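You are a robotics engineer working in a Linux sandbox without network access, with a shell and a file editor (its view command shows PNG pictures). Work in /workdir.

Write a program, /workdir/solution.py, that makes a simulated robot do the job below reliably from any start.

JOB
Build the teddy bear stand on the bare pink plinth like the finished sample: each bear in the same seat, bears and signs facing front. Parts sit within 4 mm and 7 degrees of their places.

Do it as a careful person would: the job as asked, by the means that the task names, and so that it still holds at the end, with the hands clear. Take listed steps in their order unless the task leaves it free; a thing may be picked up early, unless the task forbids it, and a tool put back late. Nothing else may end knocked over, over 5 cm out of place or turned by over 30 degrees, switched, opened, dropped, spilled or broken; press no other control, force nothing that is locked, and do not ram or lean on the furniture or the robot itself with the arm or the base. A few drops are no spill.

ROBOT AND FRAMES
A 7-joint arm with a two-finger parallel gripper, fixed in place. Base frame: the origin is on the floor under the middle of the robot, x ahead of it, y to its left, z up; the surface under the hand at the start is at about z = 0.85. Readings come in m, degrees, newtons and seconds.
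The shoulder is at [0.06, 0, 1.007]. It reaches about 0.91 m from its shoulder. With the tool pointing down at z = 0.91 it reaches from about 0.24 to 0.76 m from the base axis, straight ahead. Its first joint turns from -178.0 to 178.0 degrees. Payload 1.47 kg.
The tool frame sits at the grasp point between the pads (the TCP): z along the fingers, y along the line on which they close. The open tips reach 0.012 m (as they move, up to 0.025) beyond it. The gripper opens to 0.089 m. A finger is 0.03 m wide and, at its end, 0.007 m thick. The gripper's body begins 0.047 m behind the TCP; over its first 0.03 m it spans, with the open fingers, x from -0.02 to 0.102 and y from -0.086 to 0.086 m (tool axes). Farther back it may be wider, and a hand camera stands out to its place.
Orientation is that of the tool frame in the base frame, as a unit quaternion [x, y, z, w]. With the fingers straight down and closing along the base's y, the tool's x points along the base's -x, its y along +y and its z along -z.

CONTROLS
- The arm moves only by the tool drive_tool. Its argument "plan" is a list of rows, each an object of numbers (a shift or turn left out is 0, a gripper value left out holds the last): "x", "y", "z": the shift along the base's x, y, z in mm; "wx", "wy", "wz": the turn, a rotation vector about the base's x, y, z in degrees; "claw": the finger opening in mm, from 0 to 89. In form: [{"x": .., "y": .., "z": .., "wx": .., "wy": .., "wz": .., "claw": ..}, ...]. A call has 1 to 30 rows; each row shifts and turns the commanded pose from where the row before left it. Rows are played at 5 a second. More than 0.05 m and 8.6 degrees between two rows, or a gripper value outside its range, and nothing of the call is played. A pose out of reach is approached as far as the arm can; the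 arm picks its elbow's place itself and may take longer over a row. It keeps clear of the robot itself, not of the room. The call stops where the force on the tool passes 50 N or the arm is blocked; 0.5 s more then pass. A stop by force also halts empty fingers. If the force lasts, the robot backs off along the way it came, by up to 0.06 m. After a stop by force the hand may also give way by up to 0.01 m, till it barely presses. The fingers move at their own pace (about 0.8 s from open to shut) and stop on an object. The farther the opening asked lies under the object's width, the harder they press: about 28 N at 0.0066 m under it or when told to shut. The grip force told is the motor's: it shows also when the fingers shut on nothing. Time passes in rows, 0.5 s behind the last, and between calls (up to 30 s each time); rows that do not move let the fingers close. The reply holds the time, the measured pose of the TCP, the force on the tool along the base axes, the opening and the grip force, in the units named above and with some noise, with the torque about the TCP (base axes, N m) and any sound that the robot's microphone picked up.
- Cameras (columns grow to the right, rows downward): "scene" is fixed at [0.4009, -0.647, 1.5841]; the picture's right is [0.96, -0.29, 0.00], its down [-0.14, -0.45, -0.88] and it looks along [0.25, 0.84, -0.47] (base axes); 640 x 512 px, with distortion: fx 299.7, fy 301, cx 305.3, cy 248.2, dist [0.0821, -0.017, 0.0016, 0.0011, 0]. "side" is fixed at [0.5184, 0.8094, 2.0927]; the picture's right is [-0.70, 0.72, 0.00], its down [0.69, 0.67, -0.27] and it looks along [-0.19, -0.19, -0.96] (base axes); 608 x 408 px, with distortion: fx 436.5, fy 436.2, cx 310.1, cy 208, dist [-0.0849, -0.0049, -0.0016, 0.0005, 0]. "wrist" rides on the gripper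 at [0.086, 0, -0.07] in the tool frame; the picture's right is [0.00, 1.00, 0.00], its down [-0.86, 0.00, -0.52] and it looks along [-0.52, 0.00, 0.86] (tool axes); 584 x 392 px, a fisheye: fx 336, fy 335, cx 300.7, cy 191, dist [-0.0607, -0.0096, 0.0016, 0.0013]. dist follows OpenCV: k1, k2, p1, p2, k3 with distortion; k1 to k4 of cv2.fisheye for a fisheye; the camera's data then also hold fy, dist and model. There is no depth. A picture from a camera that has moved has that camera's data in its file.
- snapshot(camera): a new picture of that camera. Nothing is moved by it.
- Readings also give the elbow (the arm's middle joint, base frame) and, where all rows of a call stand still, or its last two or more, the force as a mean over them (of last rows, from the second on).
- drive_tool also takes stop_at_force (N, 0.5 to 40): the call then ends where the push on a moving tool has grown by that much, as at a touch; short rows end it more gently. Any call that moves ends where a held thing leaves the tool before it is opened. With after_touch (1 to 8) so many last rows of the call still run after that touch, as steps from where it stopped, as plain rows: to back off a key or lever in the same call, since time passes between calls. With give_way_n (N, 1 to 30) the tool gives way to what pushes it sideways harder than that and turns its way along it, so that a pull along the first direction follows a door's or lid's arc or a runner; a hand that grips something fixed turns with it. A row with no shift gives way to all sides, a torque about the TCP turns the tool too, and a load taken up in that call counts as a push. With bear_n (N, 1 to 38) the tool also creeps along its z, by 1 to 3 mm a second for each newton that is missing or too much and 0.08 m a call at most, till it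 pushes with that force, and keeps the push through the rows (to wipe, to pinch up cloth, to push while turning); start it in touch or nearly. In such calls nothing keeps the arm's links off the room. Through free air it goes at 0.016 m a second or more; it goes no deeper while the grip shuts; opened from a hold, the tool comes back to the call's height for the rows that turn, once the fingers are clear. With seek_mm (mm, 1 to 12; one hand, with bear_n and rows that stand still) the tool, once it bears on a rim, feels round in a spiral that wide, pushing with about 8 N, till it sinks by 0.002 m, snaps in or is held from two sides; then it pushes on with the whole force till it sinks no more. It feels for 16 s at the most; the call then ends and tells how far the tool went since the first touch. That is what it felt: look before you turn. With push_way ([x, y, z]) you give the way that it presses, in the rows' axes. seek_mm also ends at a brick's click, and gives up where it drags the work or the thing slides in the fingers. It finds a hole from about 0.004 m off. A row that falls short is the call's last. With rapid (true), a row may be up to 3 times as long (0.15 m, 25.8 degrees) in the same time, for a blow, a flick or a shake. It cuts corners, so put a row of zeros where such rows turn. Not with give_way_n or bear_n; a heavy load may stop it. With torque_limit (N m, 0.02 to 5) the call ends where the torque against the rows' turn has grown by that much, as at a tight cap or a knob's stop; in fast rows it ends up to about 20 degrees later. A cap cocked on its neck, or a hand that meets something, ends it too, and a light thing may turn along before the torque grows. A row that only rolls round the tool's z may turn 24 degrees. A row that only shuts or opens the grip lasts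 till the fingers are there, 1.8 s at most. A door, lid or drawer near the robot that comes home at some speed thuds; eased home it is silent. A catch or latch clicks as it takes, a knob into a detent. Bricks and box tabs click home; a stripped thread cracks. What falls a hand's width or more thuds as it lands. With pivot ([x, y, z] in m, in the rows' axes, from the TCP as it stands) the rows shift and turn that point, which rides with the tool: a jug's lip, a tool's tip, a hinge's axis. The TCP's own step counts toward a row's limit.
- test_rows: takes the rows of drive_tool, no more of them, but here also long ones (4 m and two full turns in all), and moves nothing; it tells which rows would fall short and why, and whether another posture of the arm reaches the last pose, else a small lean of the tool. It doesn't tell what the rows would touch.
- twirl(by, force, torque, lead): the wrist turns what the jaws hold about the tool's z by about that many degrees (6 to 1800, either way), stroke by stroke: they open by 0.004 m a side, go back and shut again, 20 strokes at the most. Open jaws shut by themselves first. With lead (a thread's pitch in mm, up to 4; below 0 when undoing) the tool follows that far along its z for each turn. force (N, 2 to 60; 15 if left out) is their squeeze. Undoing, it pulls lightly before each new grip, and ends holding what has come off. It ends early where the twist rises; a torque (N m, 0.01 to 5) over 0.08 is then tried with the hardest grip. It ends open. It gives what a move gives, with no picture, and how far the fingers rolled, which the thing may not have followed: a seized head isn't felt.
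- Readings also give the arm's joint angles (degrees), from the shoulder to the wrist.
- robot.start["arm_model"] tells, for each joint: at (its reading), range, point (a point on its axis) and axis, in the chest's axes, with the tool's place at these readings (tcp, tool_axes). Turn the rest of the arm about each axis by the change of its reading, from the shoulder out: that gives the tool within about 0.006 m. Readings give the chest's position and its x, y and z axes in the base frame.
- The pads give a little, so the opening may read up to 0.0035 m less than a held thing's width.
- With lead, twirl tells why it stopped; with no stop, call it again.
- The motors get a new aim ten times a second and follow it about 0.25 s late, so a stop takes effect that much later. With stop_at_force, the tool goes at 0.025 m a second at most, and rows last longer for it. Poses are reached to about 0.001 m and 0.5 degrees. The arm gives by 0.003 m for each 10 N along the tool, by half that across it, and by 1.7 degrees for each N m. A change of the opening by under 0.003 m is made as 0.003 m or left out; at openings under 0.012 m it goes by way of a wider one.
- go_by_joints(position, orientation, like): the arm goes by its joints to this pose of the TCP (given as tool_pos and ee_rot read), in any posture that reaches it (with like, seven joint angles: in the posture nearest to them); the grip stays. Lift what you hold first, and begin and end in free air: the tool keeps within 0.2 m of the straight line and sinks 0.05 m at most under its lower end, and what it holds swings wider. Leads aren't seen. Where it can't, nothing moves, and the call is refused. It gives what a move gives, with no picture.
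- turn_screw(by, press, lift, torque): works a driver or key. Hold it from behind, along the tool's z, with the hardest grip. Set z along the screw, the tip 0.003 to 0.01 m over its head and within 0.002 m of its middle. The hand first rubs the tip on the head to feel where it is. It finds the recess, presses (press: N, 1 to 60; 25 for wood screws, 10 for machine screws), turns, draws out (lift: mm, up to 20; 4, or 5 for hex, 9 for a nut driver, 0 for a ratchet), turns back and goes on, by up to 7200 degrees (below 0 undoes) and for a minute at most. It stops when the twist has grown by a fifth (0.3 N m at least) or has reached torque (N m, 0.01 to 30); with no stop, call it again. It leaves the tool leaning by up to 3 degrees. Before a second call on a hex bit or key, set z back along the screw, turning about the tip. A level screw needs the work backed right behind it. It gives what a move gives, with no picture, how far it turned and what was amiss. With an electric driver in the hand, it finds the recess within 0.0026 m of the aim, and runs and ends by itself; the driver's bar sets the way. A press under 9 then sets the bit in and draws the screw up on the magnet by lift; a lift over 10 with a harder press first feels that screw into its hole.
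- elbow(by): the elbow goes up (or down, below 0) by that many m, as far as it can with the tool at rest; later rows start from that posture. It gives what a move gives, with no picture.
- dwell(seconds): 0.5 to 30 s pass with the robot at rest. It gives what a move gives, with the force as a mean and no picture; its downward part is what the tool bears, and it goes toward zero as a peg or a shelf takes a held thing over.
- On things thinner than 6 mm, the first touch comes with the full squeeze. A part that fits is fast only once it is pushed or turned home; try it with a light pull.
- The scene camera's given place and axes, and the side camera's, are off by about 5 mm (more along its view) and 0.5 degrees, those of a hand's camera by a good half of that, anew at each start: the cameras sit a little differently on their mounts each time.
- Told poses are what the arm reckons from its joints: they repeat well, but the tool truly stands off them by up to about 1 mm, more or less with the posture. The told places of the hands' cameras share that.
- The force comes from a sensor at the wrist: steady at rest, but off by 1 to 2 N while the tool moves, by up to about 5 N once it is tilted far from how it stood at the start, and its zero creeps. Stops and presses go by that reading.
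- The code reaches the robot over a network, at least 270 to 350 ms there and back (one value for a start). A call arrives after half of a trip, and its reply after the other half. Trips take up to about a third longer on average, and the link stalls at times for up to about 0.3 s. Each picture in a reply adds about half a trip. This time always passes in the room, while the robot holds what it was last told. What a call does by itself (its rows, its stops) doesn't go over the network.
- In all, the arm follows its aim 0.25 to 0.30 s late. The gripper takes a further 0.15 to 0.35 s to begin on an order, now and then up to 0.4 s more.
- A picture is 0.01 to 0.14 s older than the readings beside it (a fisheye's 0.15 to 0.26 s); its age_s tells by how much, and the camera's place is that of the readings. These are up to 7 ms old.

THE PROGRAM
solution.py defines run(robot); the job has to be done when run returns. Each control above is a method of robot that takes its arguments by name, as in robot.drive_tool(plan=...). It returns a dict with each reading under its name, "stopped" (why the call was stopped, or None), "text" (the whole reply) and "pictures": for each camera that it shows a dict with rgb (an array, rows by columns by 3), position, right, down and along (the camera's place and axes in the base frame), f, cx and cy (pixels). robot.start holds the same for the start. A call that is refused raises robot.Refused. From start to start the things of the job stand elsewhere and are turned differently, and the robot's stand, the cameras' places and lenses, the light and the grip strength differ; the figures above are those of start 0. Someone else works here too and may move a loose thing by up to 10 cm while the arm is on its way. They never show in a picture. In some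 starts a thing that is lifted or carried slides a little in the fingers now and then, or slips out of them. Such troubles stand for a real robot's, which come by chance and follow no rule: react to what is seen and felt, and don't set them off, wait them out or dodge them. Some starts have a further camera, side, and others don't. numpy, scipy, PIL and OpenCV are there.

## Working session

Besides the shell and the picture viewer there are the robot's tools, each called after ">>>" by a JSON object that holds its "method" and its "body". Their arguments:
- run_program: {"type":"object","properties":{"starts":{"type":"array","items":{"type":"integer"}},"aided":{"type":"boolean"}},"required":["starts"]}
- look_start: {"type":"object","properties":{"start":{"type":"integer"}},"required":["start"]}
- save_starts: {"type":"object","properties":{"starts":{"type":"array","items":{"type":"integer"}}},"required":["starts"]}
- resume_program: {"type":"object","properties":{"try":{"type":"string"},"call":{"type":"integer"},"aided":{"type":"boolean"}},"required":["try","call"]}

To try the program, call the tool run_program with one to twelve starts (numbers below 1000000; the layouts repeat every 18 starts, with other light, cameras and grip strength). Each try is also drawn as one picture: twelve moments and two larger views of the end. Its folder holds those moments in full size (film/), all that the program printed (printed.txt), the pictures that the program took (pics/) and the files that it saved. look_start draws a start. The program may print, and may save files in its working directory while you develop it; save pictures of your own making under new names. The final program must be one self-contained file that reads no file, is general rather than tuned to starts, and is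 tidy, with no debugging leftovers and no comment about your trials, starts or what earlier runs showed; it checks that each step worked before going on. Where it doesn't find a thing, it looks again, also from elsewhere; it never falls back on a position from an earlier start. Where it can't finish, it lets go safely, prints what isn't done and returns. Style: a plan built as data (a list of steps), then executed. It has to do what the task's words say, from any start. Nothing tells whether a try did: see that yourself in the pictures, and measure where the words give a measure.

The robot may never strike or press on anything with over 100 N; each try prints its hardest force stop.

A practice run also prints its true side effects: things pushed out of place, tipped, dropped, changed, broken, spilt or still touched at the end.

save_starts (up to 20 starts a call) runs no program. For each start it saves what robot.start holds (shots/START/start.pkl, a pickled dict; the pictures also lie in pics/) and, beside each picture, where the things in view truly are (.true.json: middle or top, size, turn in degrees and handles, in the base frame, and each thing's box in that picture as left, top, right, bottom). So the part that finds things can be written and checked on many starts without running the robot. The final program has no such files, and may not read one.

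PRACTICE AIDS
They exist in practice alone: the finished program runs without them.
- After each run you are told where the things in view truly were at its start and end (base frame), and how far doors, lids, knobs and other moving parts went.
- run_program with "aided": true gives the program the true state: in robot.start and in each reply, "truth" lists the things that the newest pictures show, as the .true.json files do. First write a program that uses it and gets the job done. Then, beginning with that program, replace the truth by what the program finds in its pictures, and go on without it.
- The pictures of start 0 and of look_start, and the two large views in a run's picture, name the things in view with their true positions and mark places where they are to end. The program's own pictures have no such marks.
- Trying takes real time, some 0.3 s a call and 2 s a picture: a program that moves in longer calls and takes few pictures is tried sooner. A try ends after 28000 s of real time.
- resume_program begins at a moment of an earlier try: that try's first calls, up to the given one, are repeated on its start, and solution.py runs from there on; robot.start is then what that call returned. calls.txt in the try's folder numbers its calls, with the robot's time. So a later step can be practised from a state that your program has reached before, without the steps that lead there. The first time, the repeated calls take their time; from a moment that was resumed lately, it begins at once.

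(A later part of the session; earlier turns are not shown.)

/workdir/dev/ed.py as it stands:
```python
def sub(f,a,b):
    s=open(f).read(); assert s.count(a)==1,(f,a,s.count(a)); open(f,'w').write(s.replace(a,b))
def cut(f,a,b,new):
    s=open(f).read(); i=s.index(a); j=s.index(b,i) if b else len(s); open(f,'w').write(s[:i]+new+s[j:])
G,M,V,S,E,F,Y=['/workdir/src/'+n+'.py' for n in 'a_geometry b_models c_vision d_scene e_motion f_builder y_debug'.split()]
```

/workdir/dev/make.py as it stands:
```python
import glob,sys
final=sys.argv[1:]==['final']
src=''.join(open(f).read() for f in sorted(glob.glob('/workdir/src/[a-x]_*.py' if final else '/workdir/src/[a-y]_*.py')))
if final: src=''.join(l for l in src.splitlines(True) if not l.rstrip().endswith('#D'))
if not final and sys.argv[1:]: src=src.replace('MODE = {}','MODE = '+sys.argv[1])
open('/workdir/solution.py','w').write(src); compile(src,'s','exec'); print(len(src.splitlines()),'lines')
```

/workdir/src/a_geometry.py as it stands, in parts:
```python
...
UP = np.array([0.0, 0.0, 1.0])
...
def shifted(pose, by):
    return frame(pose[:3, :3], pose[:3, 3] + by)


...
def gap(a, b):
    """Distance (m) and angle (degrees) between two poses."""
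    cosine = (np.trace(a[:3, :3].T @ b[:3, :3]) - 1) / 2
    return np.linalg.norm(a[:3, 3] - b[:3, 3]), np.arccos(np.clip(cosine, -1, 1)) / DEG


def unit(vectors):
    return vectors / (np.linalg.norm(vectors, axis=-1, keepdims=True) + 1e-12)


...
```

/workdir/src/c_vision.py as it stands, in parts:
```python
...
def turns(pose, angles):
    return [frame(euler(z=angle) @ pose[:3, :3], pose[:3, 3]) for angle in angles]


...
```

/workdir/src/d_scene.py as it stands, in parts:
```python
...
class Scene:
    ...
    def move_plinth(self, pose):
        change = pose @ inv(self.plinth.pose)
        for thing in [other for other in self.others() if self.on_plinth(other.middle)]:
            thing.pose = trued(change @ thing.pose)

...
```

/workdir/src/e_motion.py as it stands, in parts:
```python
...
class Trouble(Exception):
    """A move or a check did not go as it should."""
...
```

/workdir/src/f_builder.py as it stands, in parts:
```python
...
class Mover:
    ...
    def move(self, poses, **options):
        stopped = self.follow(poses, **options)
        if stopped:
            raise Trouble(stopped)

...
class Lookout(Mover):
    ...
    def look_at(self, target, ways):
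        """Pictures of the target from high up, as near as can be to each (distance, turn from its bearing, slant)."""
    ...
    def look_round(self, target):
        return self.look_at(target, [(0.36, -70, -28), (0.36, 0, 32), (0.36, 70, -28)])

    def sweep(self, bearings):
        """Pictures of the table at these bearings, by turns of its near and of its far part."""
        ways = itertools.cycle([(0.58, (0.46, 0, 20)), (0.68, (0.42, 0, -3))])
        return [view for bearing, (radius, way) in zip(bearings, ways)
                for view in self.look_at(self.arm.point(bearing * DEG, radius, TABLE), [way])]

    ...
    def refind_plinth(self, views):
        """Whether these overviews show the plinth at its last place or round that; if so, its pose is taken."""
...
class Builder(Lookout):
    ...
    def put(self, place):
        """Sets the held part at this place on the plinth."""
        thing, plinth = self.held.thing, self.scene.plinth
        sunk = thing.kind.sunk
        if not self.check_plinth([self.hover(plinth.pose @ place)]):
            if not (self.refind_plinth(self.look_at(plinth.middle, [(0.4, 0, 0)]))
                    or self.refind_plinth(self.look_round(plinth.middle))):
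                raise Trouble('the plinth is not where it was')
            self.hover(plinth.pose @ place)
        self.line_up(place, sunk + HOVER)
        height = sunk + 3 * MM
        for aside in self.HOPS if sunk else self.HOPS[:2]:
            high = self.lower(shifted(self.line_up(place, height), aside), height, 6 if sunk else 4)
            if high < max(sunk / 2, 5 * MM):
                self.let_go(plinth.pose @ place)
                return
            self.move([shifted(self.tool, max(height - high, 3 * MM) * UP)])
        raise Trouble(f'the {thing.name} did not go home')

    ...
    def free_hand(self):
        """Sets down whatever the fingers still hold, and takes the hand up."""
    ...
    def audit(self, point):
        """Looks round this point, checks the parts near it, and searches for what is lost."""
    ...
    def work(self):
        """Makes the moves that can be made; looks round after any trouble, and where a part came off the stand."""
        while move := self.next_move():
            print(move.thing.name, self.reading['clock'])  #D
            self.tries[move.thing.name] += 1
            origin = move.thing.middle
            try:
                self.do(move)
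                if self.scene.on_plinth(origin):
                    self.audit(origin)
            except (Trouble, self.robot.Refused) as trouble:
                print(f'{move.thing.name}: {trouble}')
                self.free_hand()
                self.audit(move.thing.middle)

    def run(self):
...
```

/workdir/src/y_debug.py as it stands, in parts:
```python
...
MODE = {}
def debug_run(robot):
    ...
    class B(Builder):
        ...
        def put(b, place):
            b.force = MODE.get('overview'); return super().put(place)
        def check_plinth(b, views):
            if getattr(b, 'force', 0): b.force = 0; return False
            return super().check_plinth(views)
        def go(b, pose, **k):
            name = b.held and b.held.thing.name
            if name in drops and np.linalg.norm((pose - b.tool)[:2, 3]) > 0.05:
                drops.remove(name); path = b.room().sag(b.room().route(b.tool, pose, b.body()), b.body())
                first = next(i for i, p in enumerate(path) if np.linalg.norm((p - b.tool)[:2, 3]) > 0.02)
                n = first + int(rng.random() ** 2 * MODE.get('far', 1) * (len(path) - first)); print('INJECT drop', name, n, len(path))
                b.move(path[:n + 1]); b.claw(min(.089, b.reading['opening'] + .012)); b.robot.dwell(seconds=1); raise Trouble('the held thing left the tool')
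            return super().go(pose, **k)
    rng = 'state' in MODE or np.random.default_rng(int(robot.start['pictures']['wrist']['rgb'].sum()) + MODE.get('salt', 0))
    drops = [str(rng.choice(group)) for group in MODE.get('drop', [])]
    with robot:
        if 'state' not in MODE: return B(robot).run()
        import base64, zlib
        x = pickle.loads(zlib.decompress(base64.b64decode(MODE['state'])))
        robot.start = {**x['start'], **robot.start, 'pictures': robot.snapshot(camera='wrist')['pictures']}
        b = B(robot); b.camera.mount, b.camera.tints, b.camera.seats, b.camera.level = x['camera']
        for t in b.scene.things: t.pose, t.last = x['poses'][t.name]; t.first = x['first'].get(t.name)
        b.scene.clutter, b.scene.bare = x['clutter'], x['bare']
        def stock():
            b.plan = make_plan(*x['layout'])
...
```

```bash
cd /workdir && sed -n 270,290p src/f_builder.py; cat src/d_scene.py
```

```text
            if not seen.certain:
                point = apply(seen.pose, thing.kind.patch[0] * UP)
                close = self.look_round(point)
                views += close
                again = self.scene.examine(thing, point, close, fallen)
                seen = best_of([seen, again]) if again.outline > 0.3 and gap(seen.pose, again.pose)[0] < 0.01 else again
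            sightings.append(seen)
            if seen.certain:
                break
        return best_of(sightings)

    def search(self, thing, views):
        """Looks for a lost thing in these pictures, then round its last place, then over the whole table."""
        seen = best_of([])
        for more in (list, lambda: self.look_round(thing.middle), self.look_over_table):
            views = views + more()
            if views:
                leads = self.scene.leads(thing, views, fallen=bool(thing.kind.grips))
                seen = best_of([seen, self.follow_up(thing, leads, views, fallen=bool(thing.kind.grips))])
            if seen.good or (seen.likely and gap(seen.pose, thing.last)[0] < 4 * MM):
                break
# ---------------------------------------------------------------- what stands where

@dataclass(eq=False)
class Thing:
    name: str
    kind: Kind
    pose: np.ndarray = None  # None while it is lost or in the hand
    last: np.ndarray = None  # its pose when it was lost
    first: np.ndarray = None  # its pose at the start
    home: np.ndarray = None  # its place on the plinth
    met: bool = True  # whether it has ever been found; if not, it is part of the clutter
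    searches: int = 0  # how many in a row have been in vain

    @property
    def middle(self):
        return apply(self.last if self.pose is None else self.pose, self.kind.middle)

    def lose(self, last):
        self.pose, self.last = None, last


@dataclass(eq=False)
class Sighting:
    pose: np.ndarray
    colour: float  # the resemblance
    outline: float  # the share of the outline that lies on edges
    crisp: float = Kind.crisp

    @property
    def merit(self):
        return self.outline + self.colour / 2

    @property
    def possible(self):
        return self.colour > 0 and self.outline > 0.3 and self.colour + self.outline > 0.57

    @property
    def likely(self):
        enough = self.merit > 0.55 if self.colour > 0.15 else self.colour > 0 and self.outline > 0.7
        return enough and self.outline > self.crisp

    @property
    def good(self):
        return self.likely and self.merit > 0.66

    @property
    def certain(self):
        return self.likely and self.colour > 0.2 and self.merit > 0.8


def best_of(sightings):
    return max(sightings, key=lambda seen: seen.merit, default=Sighting(None, 0, 0))


def best_views(point, views, count=3):
    """The views that show this point best: near, central and not behind the fingers."""
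    around = point + lattice(*[[-0.025, 0, 0.025]] * 3)

    def cost(view):
        aside = np.linalg.norm(view.project(point) - view.camera.middle) / 400
        return np.linalg.norm(point - view.eye) * (1 + aside ** 2) + 1 - view.shows(around).mean()
    return sorted((view for view in views if view.shows(point)), key=cost)[:count]


def judge(kind, pose, views, slack=RESTING, hiding=None, about=None):
    """Fits a thing to the pictures from this pose on."""
    pose, outline = fit(kind.shape, pose, views, slack, about, hiding)
    return Sighting(pose, match(kind.shape, [pose], views, hiding=hiding)[1], outline, kind.crisp)


def sight(kind, poses, views, radius, hiding=None):
    """Looks for a thing within the radius of one of these poses."""
    pose, colour = match(kind.shape, poses, views, slides(radius, 5))
    if colour < 0.1:
        return Sighting(pose, colour, 0)
    pose, _ = match(kind.shape, turns(pose, (0, -5, 5)), views, slides(radius / 5, 3))
    return judge(kind, pose, views, hiding=hiding)


def worked_out(kind, guesses, views, hiding):
    """The best sighting that turning and shifting gives from the best of these (pose, resemblance)."""
    sightings, guesses = [], sorted(guesses, key=lambda guess: -guess[1])
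    for pose, colour in guesses[:6]:
        if colour < max(0.1, guesses[0][1] - 0.2):
            break
        for angle in (14, 10, 7, 4):
            poses = [pivoted(pose, apply(pose, kind.middle), angle * DEG * axis)
                     for axis in (0 * UP, *np.eye(3), *-np.eye(3))]
            pose, _ = match(kind.shape, poses, views, lattice(*[[-0.5, 0, 0.5]] * 3) * angle * MM)
        pose = judge(kind, pose, views, FREE, hiding).pose
        sightings.append(judge(kind, pose, views, FREE, hiding))
    return best_of(sightings)


def sight_fallen(kind, point, floor, views, hiding=None):
    """Looks for a thing that lies in any way on this floor, or leans there, with its patch near the point."""
    shifts, guesses = slides(max(1.5 * kind.patch[1], 0.8 * kind.shape.half[0].max()), 5), []
    for rest in kind.rests:
        poses = [shifted(pose, np.r_[(point - apply(pose, kind.patch[0] * UP))[:2], floor])
                 for pose in turns(rest, range(0, 360, 15))]
        guesses += [match(kind.shape, half, views, shifts) for half in (poses[:12], poses[12:])]
    return worked_out(kind, guesses, views, hiding)


def sight_perched(kind, point, views, hiding=None):
    """Looks for a thing in any attitude, with its patch near the point."""
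    shifts, guesses = lattice(*[np.linspace(-1, 1, 5)] * 3) * kind.patch[1], []
    for tilt, spin in itertools.product(range(15, 180 if kind.holds else 90, 30), range(0, 360 // kind.sides, 30)):
        poses = [shifted(pose, point - apply(pose, kind.patch[0] * UP))
                 for pose in turns(frame(euler(x=tilt) @ euler(z=spin)), range(0, 360, 30 if 30 < tilt < 150 else 90))]
        guesses.append(match(kind.shape, poses, views, shifts))
    return worked_out(kind, guesses, views, hiding)


def lettered_side(pose, views):
    """A sign's pose with its front on the side that bears the lettering."""
    points = apply(pose, lattice(np.linspace(-14, 14, 15), [0], np.linspace(128, 148, 11)) * MM)
    vote = 0
    for view in views:
        facing = -unit(view.eye - points.mean(0)) @ pose[:3, 1]
        if view.shows(points).all():
            tones = view.pick(view.rgb, view.project(points))[:, 1] / view.white[1]
            vote += facing ** 3 * (min(tones.std(), 0.12) - 0.06)
    return pose if vote >= 0 else pose @ spot(yaw=180)


def read_sample(pose, views, kinds, places):
    """Which of these kinds the sample has at each of these places, and the least lead over another reading."""
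    scores = np.zeros((len(places), len(kinds)))
    for i, place in enumerate(places):
        for j, kind in enumerate(kinds.values()):
            seeing = best_views(apply(pose @ place, kind.patch[0] * UP), views)
            scores[i, j] = match(kind.shape, [pose @ place], seeing, slides(3 * MM, 1))[1] if seeing else 0
    rows, chosen = linear_sum_assignment(-scores)
    kept = scores[rows, chosen]
    swapped = scores[:, chosen] + scores[:, chosen].T - kept - kept[:, None]
    return [list(kinds)[j] for j in chosen], -swapped[np.triu_indices(len(places), 1)].max()


class Scene:
    """The things of the job, and the room that everything else on the table takes up."""

    def __init__(self):
        self.plinth, self.sample = Thing('plinth', PLINTH), Thing('sample', SAMPLE)
        self.holder = Thing('holder', HOLDER)
        kinds = {**{name: kind for name, (kind, _) in FRAME.items()}, **SIGNS, **BEARS}
        self.parts = {name: Thing(name, kind) for name, kind in kinds.items()}
        self.things = [self.plinth, self.sample, self.holder, *self.parts.values()]
        self.clutter = np.zeros((0, 3))  # points on whatever else stands on the table
        self.bare = np.zeros((0, 3))  # points of the table where something can be set down

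    def others(self, *but):
        return [other for other in self.things if other not in but and other.pose is not None]

    def hiding(self, thing, pose):
        """The known things near this pose, as something that can only hide the thing."""
        near = [other.kind.shape.at(other.pose) for other in self.others(thing)
                if np.linalg.norm(other.middle - pose[:3, 3]) < 0.22]
        return joined(near).blank() if near else None

    def taken(self, thing, pose):
        """Whether the thing, at this pose, would lie within the table or another thing."""
        core, skin = thing.kind.core.at(pose), apply(pose, thing.kind.skin)
        for other in self.others(thing):
            theirs, steps = other.kind.core.at(other.pose), thing.kind.flat and other.kind.flat
            if min(theirs.distance(skin if steps else core.centre).min(), core.distance(theirs.centre).min()) < -3 * MM:
                return True
        return skin[:, 2].min() < TABLE - 8 * MM

    def seeing(self, thing, point, views):
        """The best views of the thing at this point, but for those in which clutter would hide it."""
        def clear(way, offsets=self.clutter - point):
            along = np.clip(offsets @ way / (way @ way), 0, 1)
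            return np.linalg.norm(offsets - along[:, None] * way, axis=1).min(initial=1) > 8 * MM
        return best_views(point, [view for view in views if not thing.met or clear(view.eye - point)])

    def floor(self, point):
        """The height of the level top under this point."""
        tops = [other.kind.bulk.at(other.pose) for other in self.others()
                if not other.kind.holds and other is not self.sample]
        return max([TABLE] + [2 - top.cast(np.r_[point[:2], 2], -UP[None])[1][0] for top in tops])

    def exposed(self, thing, view):
        """The share of the thing that neither the fingers nor known things hide in this view."""
        points, hiding = apply(thing.pose, thing.kind.skin[::5]), self.hiding(thing, thing.pose)
        return np.mean(view.shows(points) & (hiding is None or hiding.cast(view.eye, points - view.eye)[1] > 0.99))

    def on_plinth(self, point):
        x, y, _ = apply(inv(self.plinth.pose), point)
        return (np.abs([x, y]) < PLINTH.bulk.half[0, :2]).all()

    def stand(self):
        """The plinth with what stands on it, as one kind of thing that is known by its own top and its steps'."""
        shapes = [(part.kind.shape if part.kind.flat else part.kind.shape.blank()).at(inv(self.plinth.pose) @ part.pose)
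                  for part in self.others(self.plinth) if self.on_plinth(part.middle)]
        return replace(PLINTH, shape=joined([PLINTH.shape] + shapes))

    def move_plinth(self, pose):
        change = pose @ inv(self.plinth.pose)
        for thing in [other for other in self.others() if self.on_plinth(other.middle)]:
            thing.pose = trued(change @ thing.pose)

    def perch(self, thing, point, views):
        """The spot over or beside this point where the pictures agree best on the thing's paint."""
        line, heights = np.arange(-8, 9) * 5 * MM, self.floor(point) + np.arange(1, 27) * 5 * MM
        points = lattice(point[0] + line, point[1] + line, heights)
        votes = chart(thing.kind.shape.paint[0], points, views)
        for other in self.others(thing):
            votes *= other.kind.bulk.at(other.pose).distance(points) > 0
        return points[ndimage.gaussian_filter(votes.reshape(len(line), len(line), -1), 2, mode='constant').argmax()]

    def examine(self, thing, point, views, fallen):
        """The best sighting of the thing with its patch near this point, where no known thing is."""
        kind, (height, size) = thing.kind, thing.kind.patch
        pose, seeing = frame(origin=(*point[:2], max(TABLE, point[2] - height))), self.seeing(thing, point, views)
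        if not seeing:
            return best_of([])
        hiding = self.hiding(thing, pose)
        radius = max(1.4 * size, 0.8 * kind.shape.half[0, 0])
        sightings = [sight(kind, turns(pose, range(0, 360 // kind.sides, 15)), seeing, radius, hiding)]
        if fallen and point[2] < self.floor(point) + 0.08:
            sightings.append(sight_fallen(kind, point, max(self.floor(point), point[2] - height), seeing, hiding))
        seen = best_of(seen for seen in sightings if seen.outline and not self.taken(thing, seen.pose))
        if fallen and not seen.good and len(seeing) > 1 and max(hint.colour for hint in sightings) > 0.15:
            perched = sight_perched(kind, self.perch(thing, point, views), seeing, hiding)
            if perched.likely and perched.merit > max(0.6, seen.merit + 0.05) and not self.taken(thing, perched.pose):
                seen = perched
            print('    perched', round(perched.colour, 2), round(perched.outline, 2), seen is perched)  #D
        if seen.outline:
            count = min(len(seeing), len(self.seeing(thing, apply(seen.pose, height * UP), views)))
            seen.outline = min(seen.outline, 0.4 * count)
        if kind.lettered and seen.outline:
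            seen.pose = lettered_side(seen.pose, views)
        print('   ', thing.name, point.round(3), round(seen.colour, 2), round(seen.outline, 2), seen.outline and round(np.arccos(seen.pose[2, 2] * .999999) / DEG))  #D
        return seen

    def patches(self, thing, height, views):
        """The patches of the thing's paint at this height that are within reach and on no known thing."""
        points = blobs(thing.kind.shape.paint[0], height, thing.kind.patch[1], views)
        radius = np.hypot(points[:, 0], points[:, 1])
        points = points[(radius > 0.3) & (radius < 0.9)]
        for other in self.others(thing):
            points = points[other.kind.bulk.at(other.pose).distance(points) > 0]
        return list(points)

    def leads(self, thing, views, fallen=False):
        """Sightings of the thing, standing on the table or else fallen anywhere; the best first."""
        kind, sightings = thing.kind, []
        points = [] if fallen else self.patches(thing, TABLE + kind.foot + kind.patch[0], views)[:15]
        if fallen:
            lying = 1.5 * min(apply(rest, kind.middle)[2] for rest in kind.rests)
            leaning = lying if kind.holds else lying + 0.035
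            tops = [TABLE] + [self.floor(other.middle) for other in self.others()]
            for floor in {round(top / 0.005) * 0.005 for top in tops}:
                for height in {lying, leaning, kind.patch[0], kind.patch[0] - kind.sunk * (floor > TABLE + MM)}:
                    points += [np.r_[point[:2], self.floor(point) + height]
                               for point in [thing.middle] + self.patches(thing, floor + height, views)[:10]
                               if abs(self.floor(point) - floor) < 0.005]
            points.sort(key=lambda point: np.linalg.norm((point - thing.middle)[:2]))
            last, home = (apply(pose, kind.patch[0] * UP) for pose in (thing.last, self.plinth.pose @ thing.home))
            points = [home] * bool(np.linalg.norm((home - last)[:2]) < 0.02) + [last] + points
        for point in points:
            if any(seen.good and kind.bulk.at(seen.pose).distance(point[None])[0] < 0.01 for seen in sightings):
                continue
            sightings.append(self.examine(thing, point, views, fallen))
            if sightings[-1].certain:
                break
        return sorted((seen for seen in sightings if seen.merit > 0.35), key=lambda seen: -seen.merit)

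    def carve(self, views):
        """Takes as clutter all room over the table through which no picture shows table, floor or a known thing."""
        cell = 0.01
        line, heights = np.arange(-1.1, 1.1, cell), TABLE + np.arange(0.015, 0.3, cell)
        points = lattice(line, line, heights)
        radius = np.hypot(points[:, 0], points[:, 1])
        left, seen = np.flatnonzero((radius > 0.3) & (radius < 1.05)), np.zeros(len(points), np.uint8)
        for view in views:
            depth = self.free_depth(view)
            pixels = view.project(points[left])
            shown = view.pick(view.open, pixels)
            seen[left] += shown
            left = left[~shown | (np.linalg.norm(points[left] - view.eye, axis=1) > view.pick(depth, pixels))]
        solid = np.zeros(len(points), bool)
        solid[left] = seen[left] > 1
        solid = ndimage.binary_opening(solid.reshape(len(line), len(line), -1), np.ones((2, 2, 2)))
        solid &= ndimage.binary_dilation(solid[..., :4].any(2))[..., None]
        solid = ndimage.binary_propagation(solid & (heights == heights[0]), mask=solid)
        self.clutter = points[(solid & ~ndimage.binary_erosion(solid)).ravel()]

        ground = lattice(line, line, [TABLE])
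        bare = chart('table', ground, views) > 0.3
        for part in self.others():
            if part.kind.grips:
                bare |= part.kind.bulk.at(part.pose).distance(ground) < 0.02
        bare = ndimage.binary_erosion(ndimage.binary_closing(bare.reshape(len(line), -1)), iterations=3)
        self.bare = ground[bare.ravel()]

    def free_depth(self, view):
        """For each pixel, how far from the camera there is surely nothing unknown."""
        def areas(mask, gaps, least):
            mask = cv2.morphologyEx(mask.astype(np.uint8), cv2.MORPH_OPEN, np.ones((3, 3)))
            mask = cv2.morphologyEx(mask, cv2.MORPH_CLOSE, np.ones((gaps, gaps)))
            return cv2.morphologyEx(mask, cv2.MORPH_OPEN, np.ones((least, least)))
        table = (view.like('table') > 0.6) | (view.rgb.min(2) > 248)
        bare = areas(table, 5, 7) | areas(view.like('floor') > 0.6, 9, 45)
        depth = cv2.dilate(bare, np.ones((3, 3))).astype(np.float32) * 9
        for thing in self.others():
            bulk = thing.kind.bulk.at(thing.pose)
            bulk.half = bulk.half + 4 * MM
            for i, centre in enumerate(bulk.centre):
                inside = view.silhouette(bulk.part(i), 0.03)
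                behind = np.linalg.norm(centre - view.eye) + np.linalg.norm(bulk.half[i])
                depth[inside] = np.maximum(depth[inside], behind)
        return depth

    def obstacles(self, *but):
        return np.vstack([self.clutter] + [apply(other.pose, other.kind.skin) for other in self.others(*but)])
```

View /tmp/m115.png

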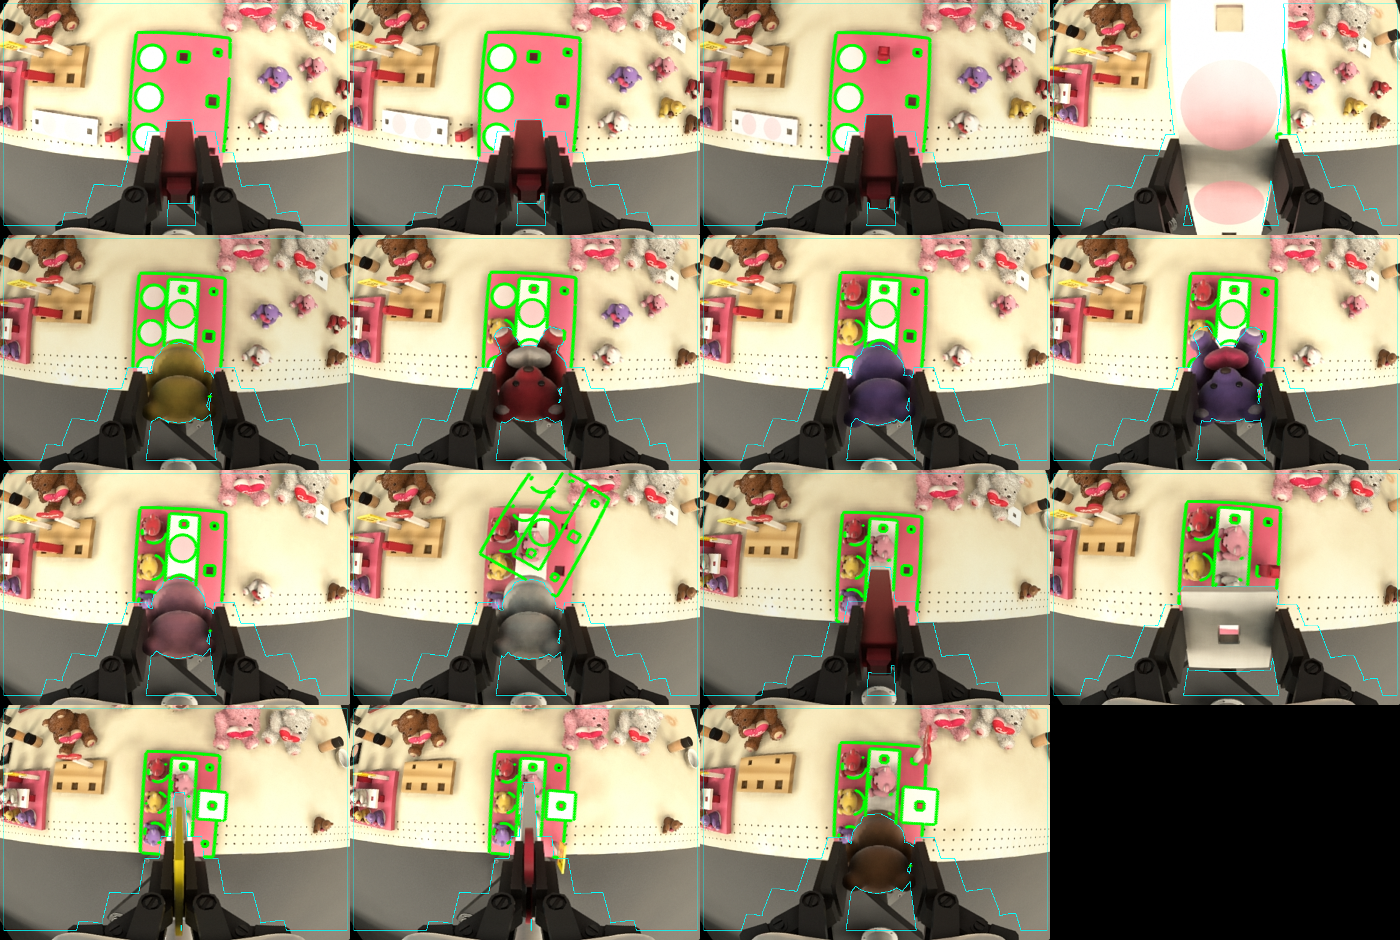

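```bash
cd /workdir && grep -n "def put" -A 22 dev/final_040.py; grep -n "def refind_plinth" -A 14 dev/final_040.py; cat dev/lib.py
```

```text
1741:    def put(self, place):
1742-        """Sets the held part at this place on the plinth."""
1743-        thing, plinth = self.held.thing, self.scene.plinth
1744-        sunk = thing.kind.sunk
1745-        if not self.check_plinth([self.hover(plinth.pose @ place)]):
1746-            self.refind_plinth(self.look_at(plinth.middle, [(0.4, 0, 0)]) or [self.look()])
1747-            self.hover(plinth.pose @ place)
1748-        self.line_up(place, sunk + HOVER)
1749-        height = sunk + 3 * MM
1750-        for aside in self.HOPS if sunk else self.HOPS[:2]:
1751-            high = self.lower(shifted(self.line_up(place, height), aside), height, 6 if sunk else 4)
1752-            if high < max(sunk / 2, 5 * MM):
1753-                self.let_go(plinth.pose @ place)
1754-                return
1755-            self.move([shifted(self.tool, max(height - high, 3 * MM) * UP)])
1756-        raise Trouble(f'the {thing.name} did not go home')
1757-
1758-    def set_down(self, pose):
1759-        """Sets the held part at this pose on the table or in the holder."""
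1760-        lift = self.held.thing.kind.lift
1761-        self.hover(pose)
1762-        self.move([shifted(pose, lift) @ inv(self.held.pose)], step=0.005, stop_at_force=8)
1763-        self.look_held()
1614:    def refind_plinth(self, views):
1615-        """Looks for the plinth round its last place."""
1616-        plinth = self.scene.plinth
1617-        seen = sight(PLINTH, turns(plinth.pose, range(-90, 91, 10)), views, 0.12)
1618-        pose, outline = fit(PLINTH.shape, seen.pose, views, hiding=self.scene.hiding(plinth, seen.pose))
1619-        if outline > 0.55:
1620-            self.scene.move_plinth(pose)
1621-
1622-    def look_held(self):
1623-        """A picture, from which it is also taken how the part sits in the fingers."""
1624-        self.check_grip()
1625-        held, view = self.held, self.look()
1626-        if not held.unchanged(view):
1627-            held.reseat(view)
1628-        held.refine(view)
import pickle,glob,time,sys
exec(''.join(open(f).read() for f in sorted(glob.glob('/workdir/src/[a-y]_*.py'))))
np.set_printoptions(precision=3,suppress=True,linewidth=170)
def alltruth(L):
    out=[]
    for r in L:
        for t in r.get('truth') or []:
            if not any(o['name']==t['name'] and np.linalg.norm(np.array(o['centre'])-t['centre'])<0.004 for o in out): out.append(t)
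    return out
def TP(t): return frame(euler(z=t['yaw']),(t['centre'][0],t['centre'][1],t['foot_top_z'][0]))
def toolof(r): return frame(Rotation.from_quat(r['ee_rot']).as_matrix(),r['tool_pos'])
def load(run,s,first=()):
    L=pickle.load(open(f'/workdir/runs/{run}_start{s}/log.pkl','rb')); st=pickle.load(open(f'/workdir/shots/{s%18}/start.pkl','rb'))
    cam=Camera(st['pictures']['wrist']); View(cam,st['pictures']['wrist'],st)
    V=[View(cam,r['pictures']['wrist'],r['last']) for r in L]
    for v,r in zip(V,L): v.tag=r['tag']; v.truth=r.get('truth')
    return cam,V,alltruth(L)
def yawof(p): return np.degrees(np.arctan2(p[1,0],p[0,0]))
def err(p,t,sym=360): 
    q=TP(t); return np.r_[(p[:3,3]-q[:3,3])*1000,(yawof(p)-yawof(q)+sym/2)%sym-sym/2].round(1)
def draw(v,shs,box=None,z=2,mask=False):
    im=v.rgb[:,:,::-1].copy(); x0,y0,x1,y1=box or (0,0,584,392)
    if mask: im[cv2.morphologyEx(v.open.astype(np.uint8),cv2.MORPH_GRADIENT,np.ones((2,2)))>0]=(255,255,0)
    im=cv2.resize(im[y0:y1,x0:x1],None,fx=z,fy=z,interpolation=cv2.INTER_CUBIC)
    for sh in shs:
        for p in (v.contour(sh)[1]-[x0,y0]+0.5)*z-0.5: cv2.circle(im,(int(p[0]*16),int(p[1]*16)),14,(0,255,0),-1,cv2.LINE_AA,4)
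    return im
def crop(v,sh,r=60,z=3):
    c=v.project(sh.centre.mean(0)).astype(int); c=np.clip(c,r,[584-r,392-r]); return draw(v,[sh],(c[0]-r,c[1]-r,c[0]+r,c[1]+r),z)
def sheet(ims,n,f='/tmp/m.png'):
    ims=list(ims)
    while len(ims)%n: ims.append(ims[0]*0)
    cv2.imwrite(f,np.vstack([np.hstack(ims[i:i+n]) for i in range(0,len(ims),n)]))
def loadlog(run,s):
    L=pickle.load(open(glob.glob(f'/workdir/runs/{int(run):03d}_start{s}/log.pkl')[0],'rb'))
    for n,k,r in L:
        for p in (r.get('pictures') or {}).values():
            if p['rgb'].ndim<3: p['rgb']=cv2.imdecode(p['rgb'],1)
    return L
def views(run,s):
    L=loadlog(run,s); st=L[0][2]; cam=Camera(st['pictures']['wrist']); View(cam,st['pictures']['wrist'],st); V=[]; last=st
    for i,(n,k,r) in enumerate(L[1:],1):
        if n=='snapshot':
            v=View(cam,r['pictures']['wrist'],last); v.truth=r.get('truth'); v.call=i; v.last=last; V.append(v)
        elif 'tool_pos' in r: last=r
    return cam,V,L
def calib(cam,V,s):
    T=json.load(open(f'/workdir/shots/{s%18}/pics/000_side.true.json'))['things']; t=[t for t in T if 'plinth' in t['name']][0]
    return fit(PLINTH.shape,TP(t),V[1:4],reaches=(10,6,4,3,2,2),mount=True)
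import json
def pics(V,ix,n=4,z=.7): sheet([cv2.putText(cv2.resize(V[i].rgb[:,:,::-1],None,fx=z,fy=z),str(i),(5,20),0,.7,(0,255,255),2) for i in ix],n)
def scene_of(run,s,i):
    x=pickle.load(open(f'/workdir/runs/{int(run):03d}_start{s}/states.pkl','rb'))[i]; L=pickle.load(open(f'/workdir/runs/{int(run):03d}_start{s}/log.pkl','rb'))
    sc=Scene()
    for t in sc.things: t.pose,t.last=x['poses'][t.name]
    for p in x['plan']: sc.parts[p[0]].home=p[1]
    sc.clutter,sc.bare=x['clutter'],x['bare']; return sc,Arm(L[0][2]),x
def topmap(sc,f='/tmp/m.png',extra=(),k=700):
    im=np.full((int(1.25*k),int(1.35*k),3),255,np.uint8); P=lambda p:(int((p[0]+.35)*k),int((1.0-p[1])*k))
    for p in sc.bare: cv2.circle(im,P(p),1,(200,255,200),-1)
    for p in sc.clutter[np.argsort(sc.clutter[:,2])]: cv2.circle(im,P(p),3,tuple(int(c) for c in cv2.applyColorMap(np.uint8([[min(255,(p[2]-TABLE)*900)]]),cv2.COLORMAP_JET)[0,0]),-1)
    for t in sc.others():
        for p in apply(t.pose,t.kind.skin): cv2.circle(im,P(p),1,(0,0,0),-1)
        cv2.putText(im,t.name,P(t.middle),0,.4,(0,0,255))
    for p in extra: cv2.circle(im,P(p),2,(255,0,255),-1)
    cv2.circle(im,P((.06,0)),5,(0,0,0),-1); cv2.imwrite(f,im); return im
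LAY={s:(25 if s in (0,3,5,7,12) else 26) for s in range(17)}
def truth0(s):
    out=[]
    for f in glob.glob(f'/workdir/shots/{s}/pics/*.true.json'):
        for t in json.load(open(f))['things']:
            if not any(o['name']==t['name'] and np.linalg.norm(np.array(o['centre'])-t['centre'])<0.004 for o in out): out.append(t)
    return out
def rawviews(run,s):
    """Views of an unaided run from its pics folder, by call number (opening taken as wide)."""
    from PIL import Image
    st=pickle.load(open(f'/workdir/shots/{s%18}/start.pkl','rb')); seat=inv(tool_pose(st))@Camera.told(st['pictures']['wrist']); V={}; cam=None
    for f in sorted(glob.glob(f'/workdir/runs/{run:03d}_start{s}/pics/*_wrist.json'),key=lambda f:int(f.split('/')[-1].split('_')[0])):
        p=json.load(open(f)); p['rgb']=np.array(Image.open(f[:-4]+'png').convert('RGB')); n=int(f.split('/')[-1].split('_')[0])
        if cam is None: cam=Camera(p); seat=inv(tool_pose(st))@Camera.told(p) if np.linalg.norm(np.subtract(p['position'],st['pictures']['wrist']['position']))<.02 else seat
        t=Camera.told(p)@inv(seat); V[n]=View(cam,p,dict(tool_pos=t[:3,3],ee_rot=Rotation.from_matrix(t[:3,:3]).as_quat(),opening=.089))
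    return cam,V
```

```bash
cd /workdir && grep -n "class Trouble" -B2 -A4 src/*.py; grep -n "def polar" -A8 src/*.py; grep -n "def point" -A5 src/*.py
python - <<'E'
exec(open('dev/ed.py').read())
sub(F,'''    def sweep(self, bearings):
        """Pictures of the table''','''    def look_past(self, target):
        """Pictures that show the target to the left and to the right of what the hand holds."""
        aside = 0.17 * unit(np.cross(UP, target))
        return self.look_at(target + aside, [(0.42, 0, 0)]) + self.look_at(target - aside, [(0.42, 0, 0)])

    def sweep(self, bearings):
        """Pictures of the table''')
sub(F,'''            if not (self.refind_plinth(self.look_at(plinth.middle, [(0.4, 0, 0)]))
                    or self.refind_plinth(self.look_round(plinth.middle))):
                raise Trouble('the plinth is not where it was')
''','''            if not self.refind_plinth(self.look_past(plinth.middle)):
                raise PlinthLost('the plinth is not where it was')
''')
sub(F,'''                self.free_hand()
                self.audit(move.thing.middle)
''','''                self.free_hand()
                self.audit(self.scene.plinth.middle if isinstance(trouble, PlinthLost) else move.thing.middle)
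''')
E
```

```text
src/e_motion.py-1-# ---------------------------------------------------------------- reach and room
src/e_motion.py-2-
src/e_motion.py:3:class Trouble(Exception):
src/e_motion.py-4-    """A move or a check did not go as it should."""
src/e_motion.py-5-
src/e_motion.py-6-
src/e_motion.py-7-class Arm:
src/e_motion.py:18:    def polar(self, pose):
src/e_motion.py-19-        """The pose's bearing, radius and height, and how far its camera is turned from straight outwards."""
src/e_motion.py-20-        x, y, z = pose[:3, 3] - self.shoulder
src/e_motion.py-21-        bearing, side = np.arctan2(y, x), np.arctan2(pose[0, 1], -pose[1, 1])
src/e_motion.py-22-        return np.array([bearing, np.hypot(x, y), z, (side - bearing + np.pi) % (2 * np.pi) - np.pi])
src/e_motion.py-23-
src/e_motion.py-24-    def point(self, bearing, radius, height):
src/e_motion.py-25-        return self.shoulder + [radius * np.cos(bearing), radius * np.sin(bearing), height]
src/e_motion.py-26-
src/e_motion.py:24:    def point(self, bearing, radius, height):
src/e_motion.py-25-        return self.shoulder + [radius * np.cos(bearing), radius * np.sin(bearing), height]
src/e_motion.py-26-
src/e_motion.py-27-    def forward(self, joints):
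src/e_motion.py-28-        moved, points, axes = np.eye(4), [], []
src/e_motion.py-29-        for point, axis, angle in zip(self.points, self.axes, joints - self.zero):
```

```bash
cd /workdir && python - <<'E'
exec(open('dev/ed.py').read())
sub(E,'''    """A move or a check did not go as it should."""

''','''    """A move or a check did not go as it should."""


class PlinthLost(Trouble):
    """The plinth is not seen past the part in the hand."""

''')
sub(Y,'''            b.force = MODE.get('overview'); return super().put(place)
''','''            b.force = MODE.get('overview')
            if b.held.thing.name in shifts:
                shifts.remove(b.held.thing.name); a = rng.uniform(0, 6.28); true = b.scene.plinth.pose
                b.scene.move_plinth(shifted(turns(true, [rng.uniform(-20, 20)])[0], np.array([np.cos(a), np.sin(a), 0]) * rng.uniform(.03, .11)))
                print('INJECT shift', gap(true, b.scene.plinth.pose)); b.force = 0
            return super().put(place)
''')
sub(Y,'''    with robot:
        if 'state' not in MODE''','''    shifts = list(MODE.get('shift', []))
    with robot:
        if 'state' not in MODE''')
E
python dev/make.py "{'overview':1,'shift':['left post','long step']}"
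```

```text
2125 lines
```

>>> {"method": "run_program", "body": {"starts": [115,2,7,12], "aided": true}}

```text
start 115: the program ran to its end; ended at 2401 s after 1243 calls; force stops 0; side effects: none; picture: runs/042_start115/film.png
truly, at the start (base frame, m): bear stand plinth middle [0.384, 0.334, 0.863], turned -137.0 degrees; short post middle [0.24, 0.374, 0.887], turned 49.0 degrees; short post middle [0.341, 0.522, 0.887], turned 106.0 degrees; tall post middle [0.203, 0.586, 0.92], turned -49.0 degrees; long step middle [0.137, 0.488, 0.856], turned -50.0 degrees; square step middle [0.811, 0.171, 0.856], turned 28.0 degrees; heart sign middle [0.28, 0.589, 0.936], turned -49.0 degrees; sale sign middle [0.217, 0.661, 0.943], turned -49.0 degrees; pocket bear middle [0.675, -0.027, 0.887], turned -36.0 degrees; pocket bear middle [0.673, 0.172, 0.887], turned -88.0 degrees; pocket bear middle [0.483, 0.173, 0.887], turned -85.0 degrees; pocket bear middle [0.75, 0.045, 0.887], turned -62.0 degrees; pocket bear middle [0.625, 0.082, 0.887], turned -44.0 degrees; pocket bear middle [0.566, 0.228, 0.887], turned -78.0 degrees
truly, at the end (base frame, m): bear stand plinth middle [0.384, 0.334, 0.863], turned -137.0 degrees; short post middle [0.323, 0.274, 0.895], turned 42.0 degrees; short post middle [0.449, 0.39, 0.895], turned 43.0 degrees; tall post middle [0.428, 0.286, 0.922], turned -137.0 degrees; long step middle [0.386, 0.332, 0.927], turned -137.0 degrees; square step middle [0.428, 0.285, 0.982], turned 132.0 degrees; heart sign middle [0.506, 0.35, 0.938], turned -137.0 degrees; sale sign middle [0.217, 0.661, 0.943], turned -49.0 degrees; pocket bear middle [0.428, 0.286, 1.025], turned -137.0 degrees; pocket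 bear middle [0.414, 0.358, 0.97], turned -137.0 degrees; pocket bear middle [0.358, 0.306, 0.97], turned -137.0 degrees; pocket bear middle [0.402, 0.434, 0.913], turned -137.0 degrees; pocket bear middle [0.343, 0.378, 0.913], turned -137.0 degrees; pocket bear middle [0.284, 0.325, 0.913], turned -137.0 degrees; little teddy bear middle [0.311, 0.72, 0.904]; post holder middle [0.224, 0.604, 0.862], turned -49.0 degrees
SystemExit: cap
cpu 570 pics 417 SystemExit('cap')

start 2: the program ran to its end; ended at 986 s after 539 calls; force stops 0; side effects: none; picture: runs/042_start2/film.png
truly, at the start (base frame, m): bear stand plinth middle [0.482, 0.166, 0.863], turned -92.0 degrees; short post middle [0.654, 0.171, 0.887], turned 0.0 degrees; short post middle [0.474, 0.559, 0.887], turned -108.0 degrees; tall post middle [0.475, 0.425, 0.92], turned -93.0 degrees; long step middle [0.398, 0.441, 0.856], turned -92.0 degrees; square step middle [0.428, -0.365, 0.856], turned -55.0 degrees; heart sign middle [0.532, 0.374, 0.936], turned -93.0 degrees; sale sign middle [0.537, 0.47, 0.943], turned -93.0 degrees; pocket bear middle [0.373, -0.271, 0.887], turned -85.0 degrees; pocket bear middle [0.566, -0.161, 0.887], turned -83.0 degrees; pocket bear middle [0.398, -0.028, 0.887], turned -63.0 degrees; pocket bear middle [0.527, -0.247, 0.887], turned -78.0 degrees; pocket bear middle [0.484, -0.15, 0.887], turned -88.0 degrees; pocket bear middle [0.552, -0.067, 0.887], turned 80.0 degrees; little teddy bear middle [0.681, 0.019, 0.907]
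truly, at the end (base frame, m): bear stand plinth middle [0.482, 0.166, 0.863], turned -92.0 degrees; short post middle [0.489, 0.251, 0.895], turned -2.0 degrees; short post middle [0.484, 0.081, 0.895], turned -92.0 degrees; tall post middle [0.548, 0.165, 0.922], turned -92.0 degrees; long step middle [0.486, 0.166, 0.927], turned -92.0 degrees; square step middle [0.548, 0.165, 0.982], turned -2.0 degrees; heart sign middle [0.557, 0.264, 0.938], turned -92.0 degrees; sale sign middle [0.551, 0.065, 0.945], turned -92.0 degrees; pocket bear middle [0.547, 0.164, 1.025], turned -91.0 degrees; pocket bear middle [0.486, 0.204, 0.97], turned -92.0 degrees; pocket bear middle [0.484, 0.128, 0.97], turned -93.0 degrees; pocket bear middle [0.425, 0.248, 0.913], turned -92.0 degrees; pocket bear middle [0.422, 0.167, 0.913], turned -92.0 degrees; pocket bear middle [0.419, 0.088, 0.913], turned -92.0 degrees; post holder middle [0.503, 0.424, 0.862], turned -93.0 degrees; little teddy bear middle [0.681, 0.019, 0.907]
The stand is built.
cpu 85 pics 182 None

start 7: the program ran to its end; ended at 975 s after 559 calls; force stops 0; side effects: none; picture: runs/042_start7/film.png
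truly, at the start (base frame, m): bear stand plinth middle [0.384, 0.334, 0.863], turned -137.0 degrees; short post middle [0.24, 0.374, 0.887], turned 49.0 degrees; short post middle [0.341, 0.522, 0.887], turned 106.0 degrees; tall post middle [0.203, 0.586, 0.92], turned -49.0 degrees; long step middle [0.137, 0.488, 0.856], turned -50.0 degrees; square step middle [0.811, 0.171, 0.856], turned 28.0 degrees; heart sign middle [0.28, 0.589, 0.936], turned -49.0 degrees; sale sign middle [0.217, 0.661, 0.943], turned -49.0 degrees; pocket bear middle [0.675, -0.027, 0.887], turned -36.0 degrees; pocket bear middle [0.673, 0.172, 0.887], turned -88.0 degrees; pocket bear middle [0.483, 0.173, 0.887], turned -85.0 degrees; pocket bear middle [0.75, 0.045, 0.887], turned -62.0 degrees; pocket bear middle [0.625, 0.082, 0.887], turned -44.0 degrees; pocket bear middle [0.566, 0.228, 0.887], turned -78.0 degrees; little teddy bear middle [0.645, 0.389, 0.907]
truly, at the end (base frame, m): bear stand plinth middle [0.384, 0.334, 0.863], turned -137.0 degrees; short post middle [0.324, 0.274, 0.895], turned 42.0 degrees; short post middle [0.449, 0.39, 0.895], turned 43.0 degrees; tall post middle [0.429, 0.286, 0.922], turned -138.0 degrees; long step middle [0.386, 0.332, 0.927], turned -137.0 degrees; square step middle [0.429, 0.285, 0.982], turned 132.0 degrees; heart sign middle [0.505, 0.35, 0.938], turned -137.0 degrees; sale sign middle [0.359, 0.214, 0.945], turned -137.0 degrees; pocket bear middle [0.428, 0.286, 1.025], turned -137.0 degrees; pocket bear middle [0.414, 0.357, 0.97], turned -137.0 degrees; pocket bear middle [0.358, 0.306, 0.97], turned -136.0 degrees; pocket bear middle [0.401, 0.433, 0.913], turned -137.0 degrees; pocket bear middle [0.343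, 0.378, 0.913], turned -138.0 degrees; pocket bear middle [0.283, 0.324, 0.913], turned -137.0 degrees; post holder middle [0.224, 0.604, 0.862], turned -49.0 degrees; little teddy bear middle [0.645, 0.389, 0.907]
The stand is built.
cpu 77 pics 189 None

start 12: the program ran to its end; ended at 1168 s after 671 calls; force stops 0; side effects: none; picture: runs/042_start12/film.png
truly, at the start (base frame, m): bear stand plinth middle [0.31, 0.428, 0.863], turned -42.0 degrees; short post middle [0.182, 0.553, 0.887], turned -74.0 degrees; short post middle [0.176, 0.725, 0.887], turned -83.0 degrees; tall post middle [0.112, 0.643, 0.92], turned -45.0 degrees; long step middle [0.045, 0.576, 0.856], turned -46.0 degrees; square step middle [0.704, 0.08, 0.856], turned 2.0 degrees; heart sign middle [0.189, 0.651, 0.936], turned -45.0 degrees; sale sign middle [0.121, 0.719, 0.943], turned -45.0 degrees; pocket bear middle [0.543, 0.099, 0.887], turned -37.0 degrees; pocket bear middle [0.565, 0.272, 0.887], turned -33.0 degrees; pocket bear middle [0.4, 0.236, 0.887], turned -24.0 degrees; pocket bear middle [0.664, 0.227, 0.887], turned -71.0 degrees; pocket bear middle [0.476, 0.191, 0.887], turned -51.0 degrees; pocket bear middle [0.457, 0.301, 0.887], turned -54.0 degrees; little teddy bear middle [0.671, 0.378, 0.907]; tester cap middle [0.785, 0.247, 0.951], turned -45.0 degrees
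truly, at the end (base frame, m): bear stand plinth middle [0.313, 0.429, 0.863], turned -41.0 degrees; short post middle [0.251, 0.488, 0.895], turned -131.0 degrees; short post middle [0.38, 0.377, 0.895], turned 139.0 degrees; tall post middle [0.356, 0.478, 0.922], turned -41.0 degrees; long step middle [0.315, 0.432, 0.927], turned -41.0 degrees; square step middle [0.356, 0.479, 0.982], turned 49.0 degrees; heart sign middle [0.284, 0.549, 0.938], turned -41.0 degrees; sale sign middle [0.436, 0.418, 0.945], turned -41.0 degrees; pocket bear middle [0.355, 0.478, 1.025], turned -41.0 degrees; pocket bear middle [0.286, 0.456, 0.97], turned -40.0 degrees; pocket bear middle [0.344, 0.407, 0.97], turned -40.0 degrees; pocket bear middle [0.214, 0.435, 0.913], turned -41.0 degrees; pocket bear middle [0.274, 0.383, 0.913], turned -41.0 degrees; pocket bear middle [0.334, 0.331, 0.913], turned -41.0 degrees; post holder middle [0.132, 0.663, 0.862], turned -45.0 degrees; little teddy bear middle [0.539, 0.495, 0.907]
The stand is built.
cpu 139 pics 224 None
```

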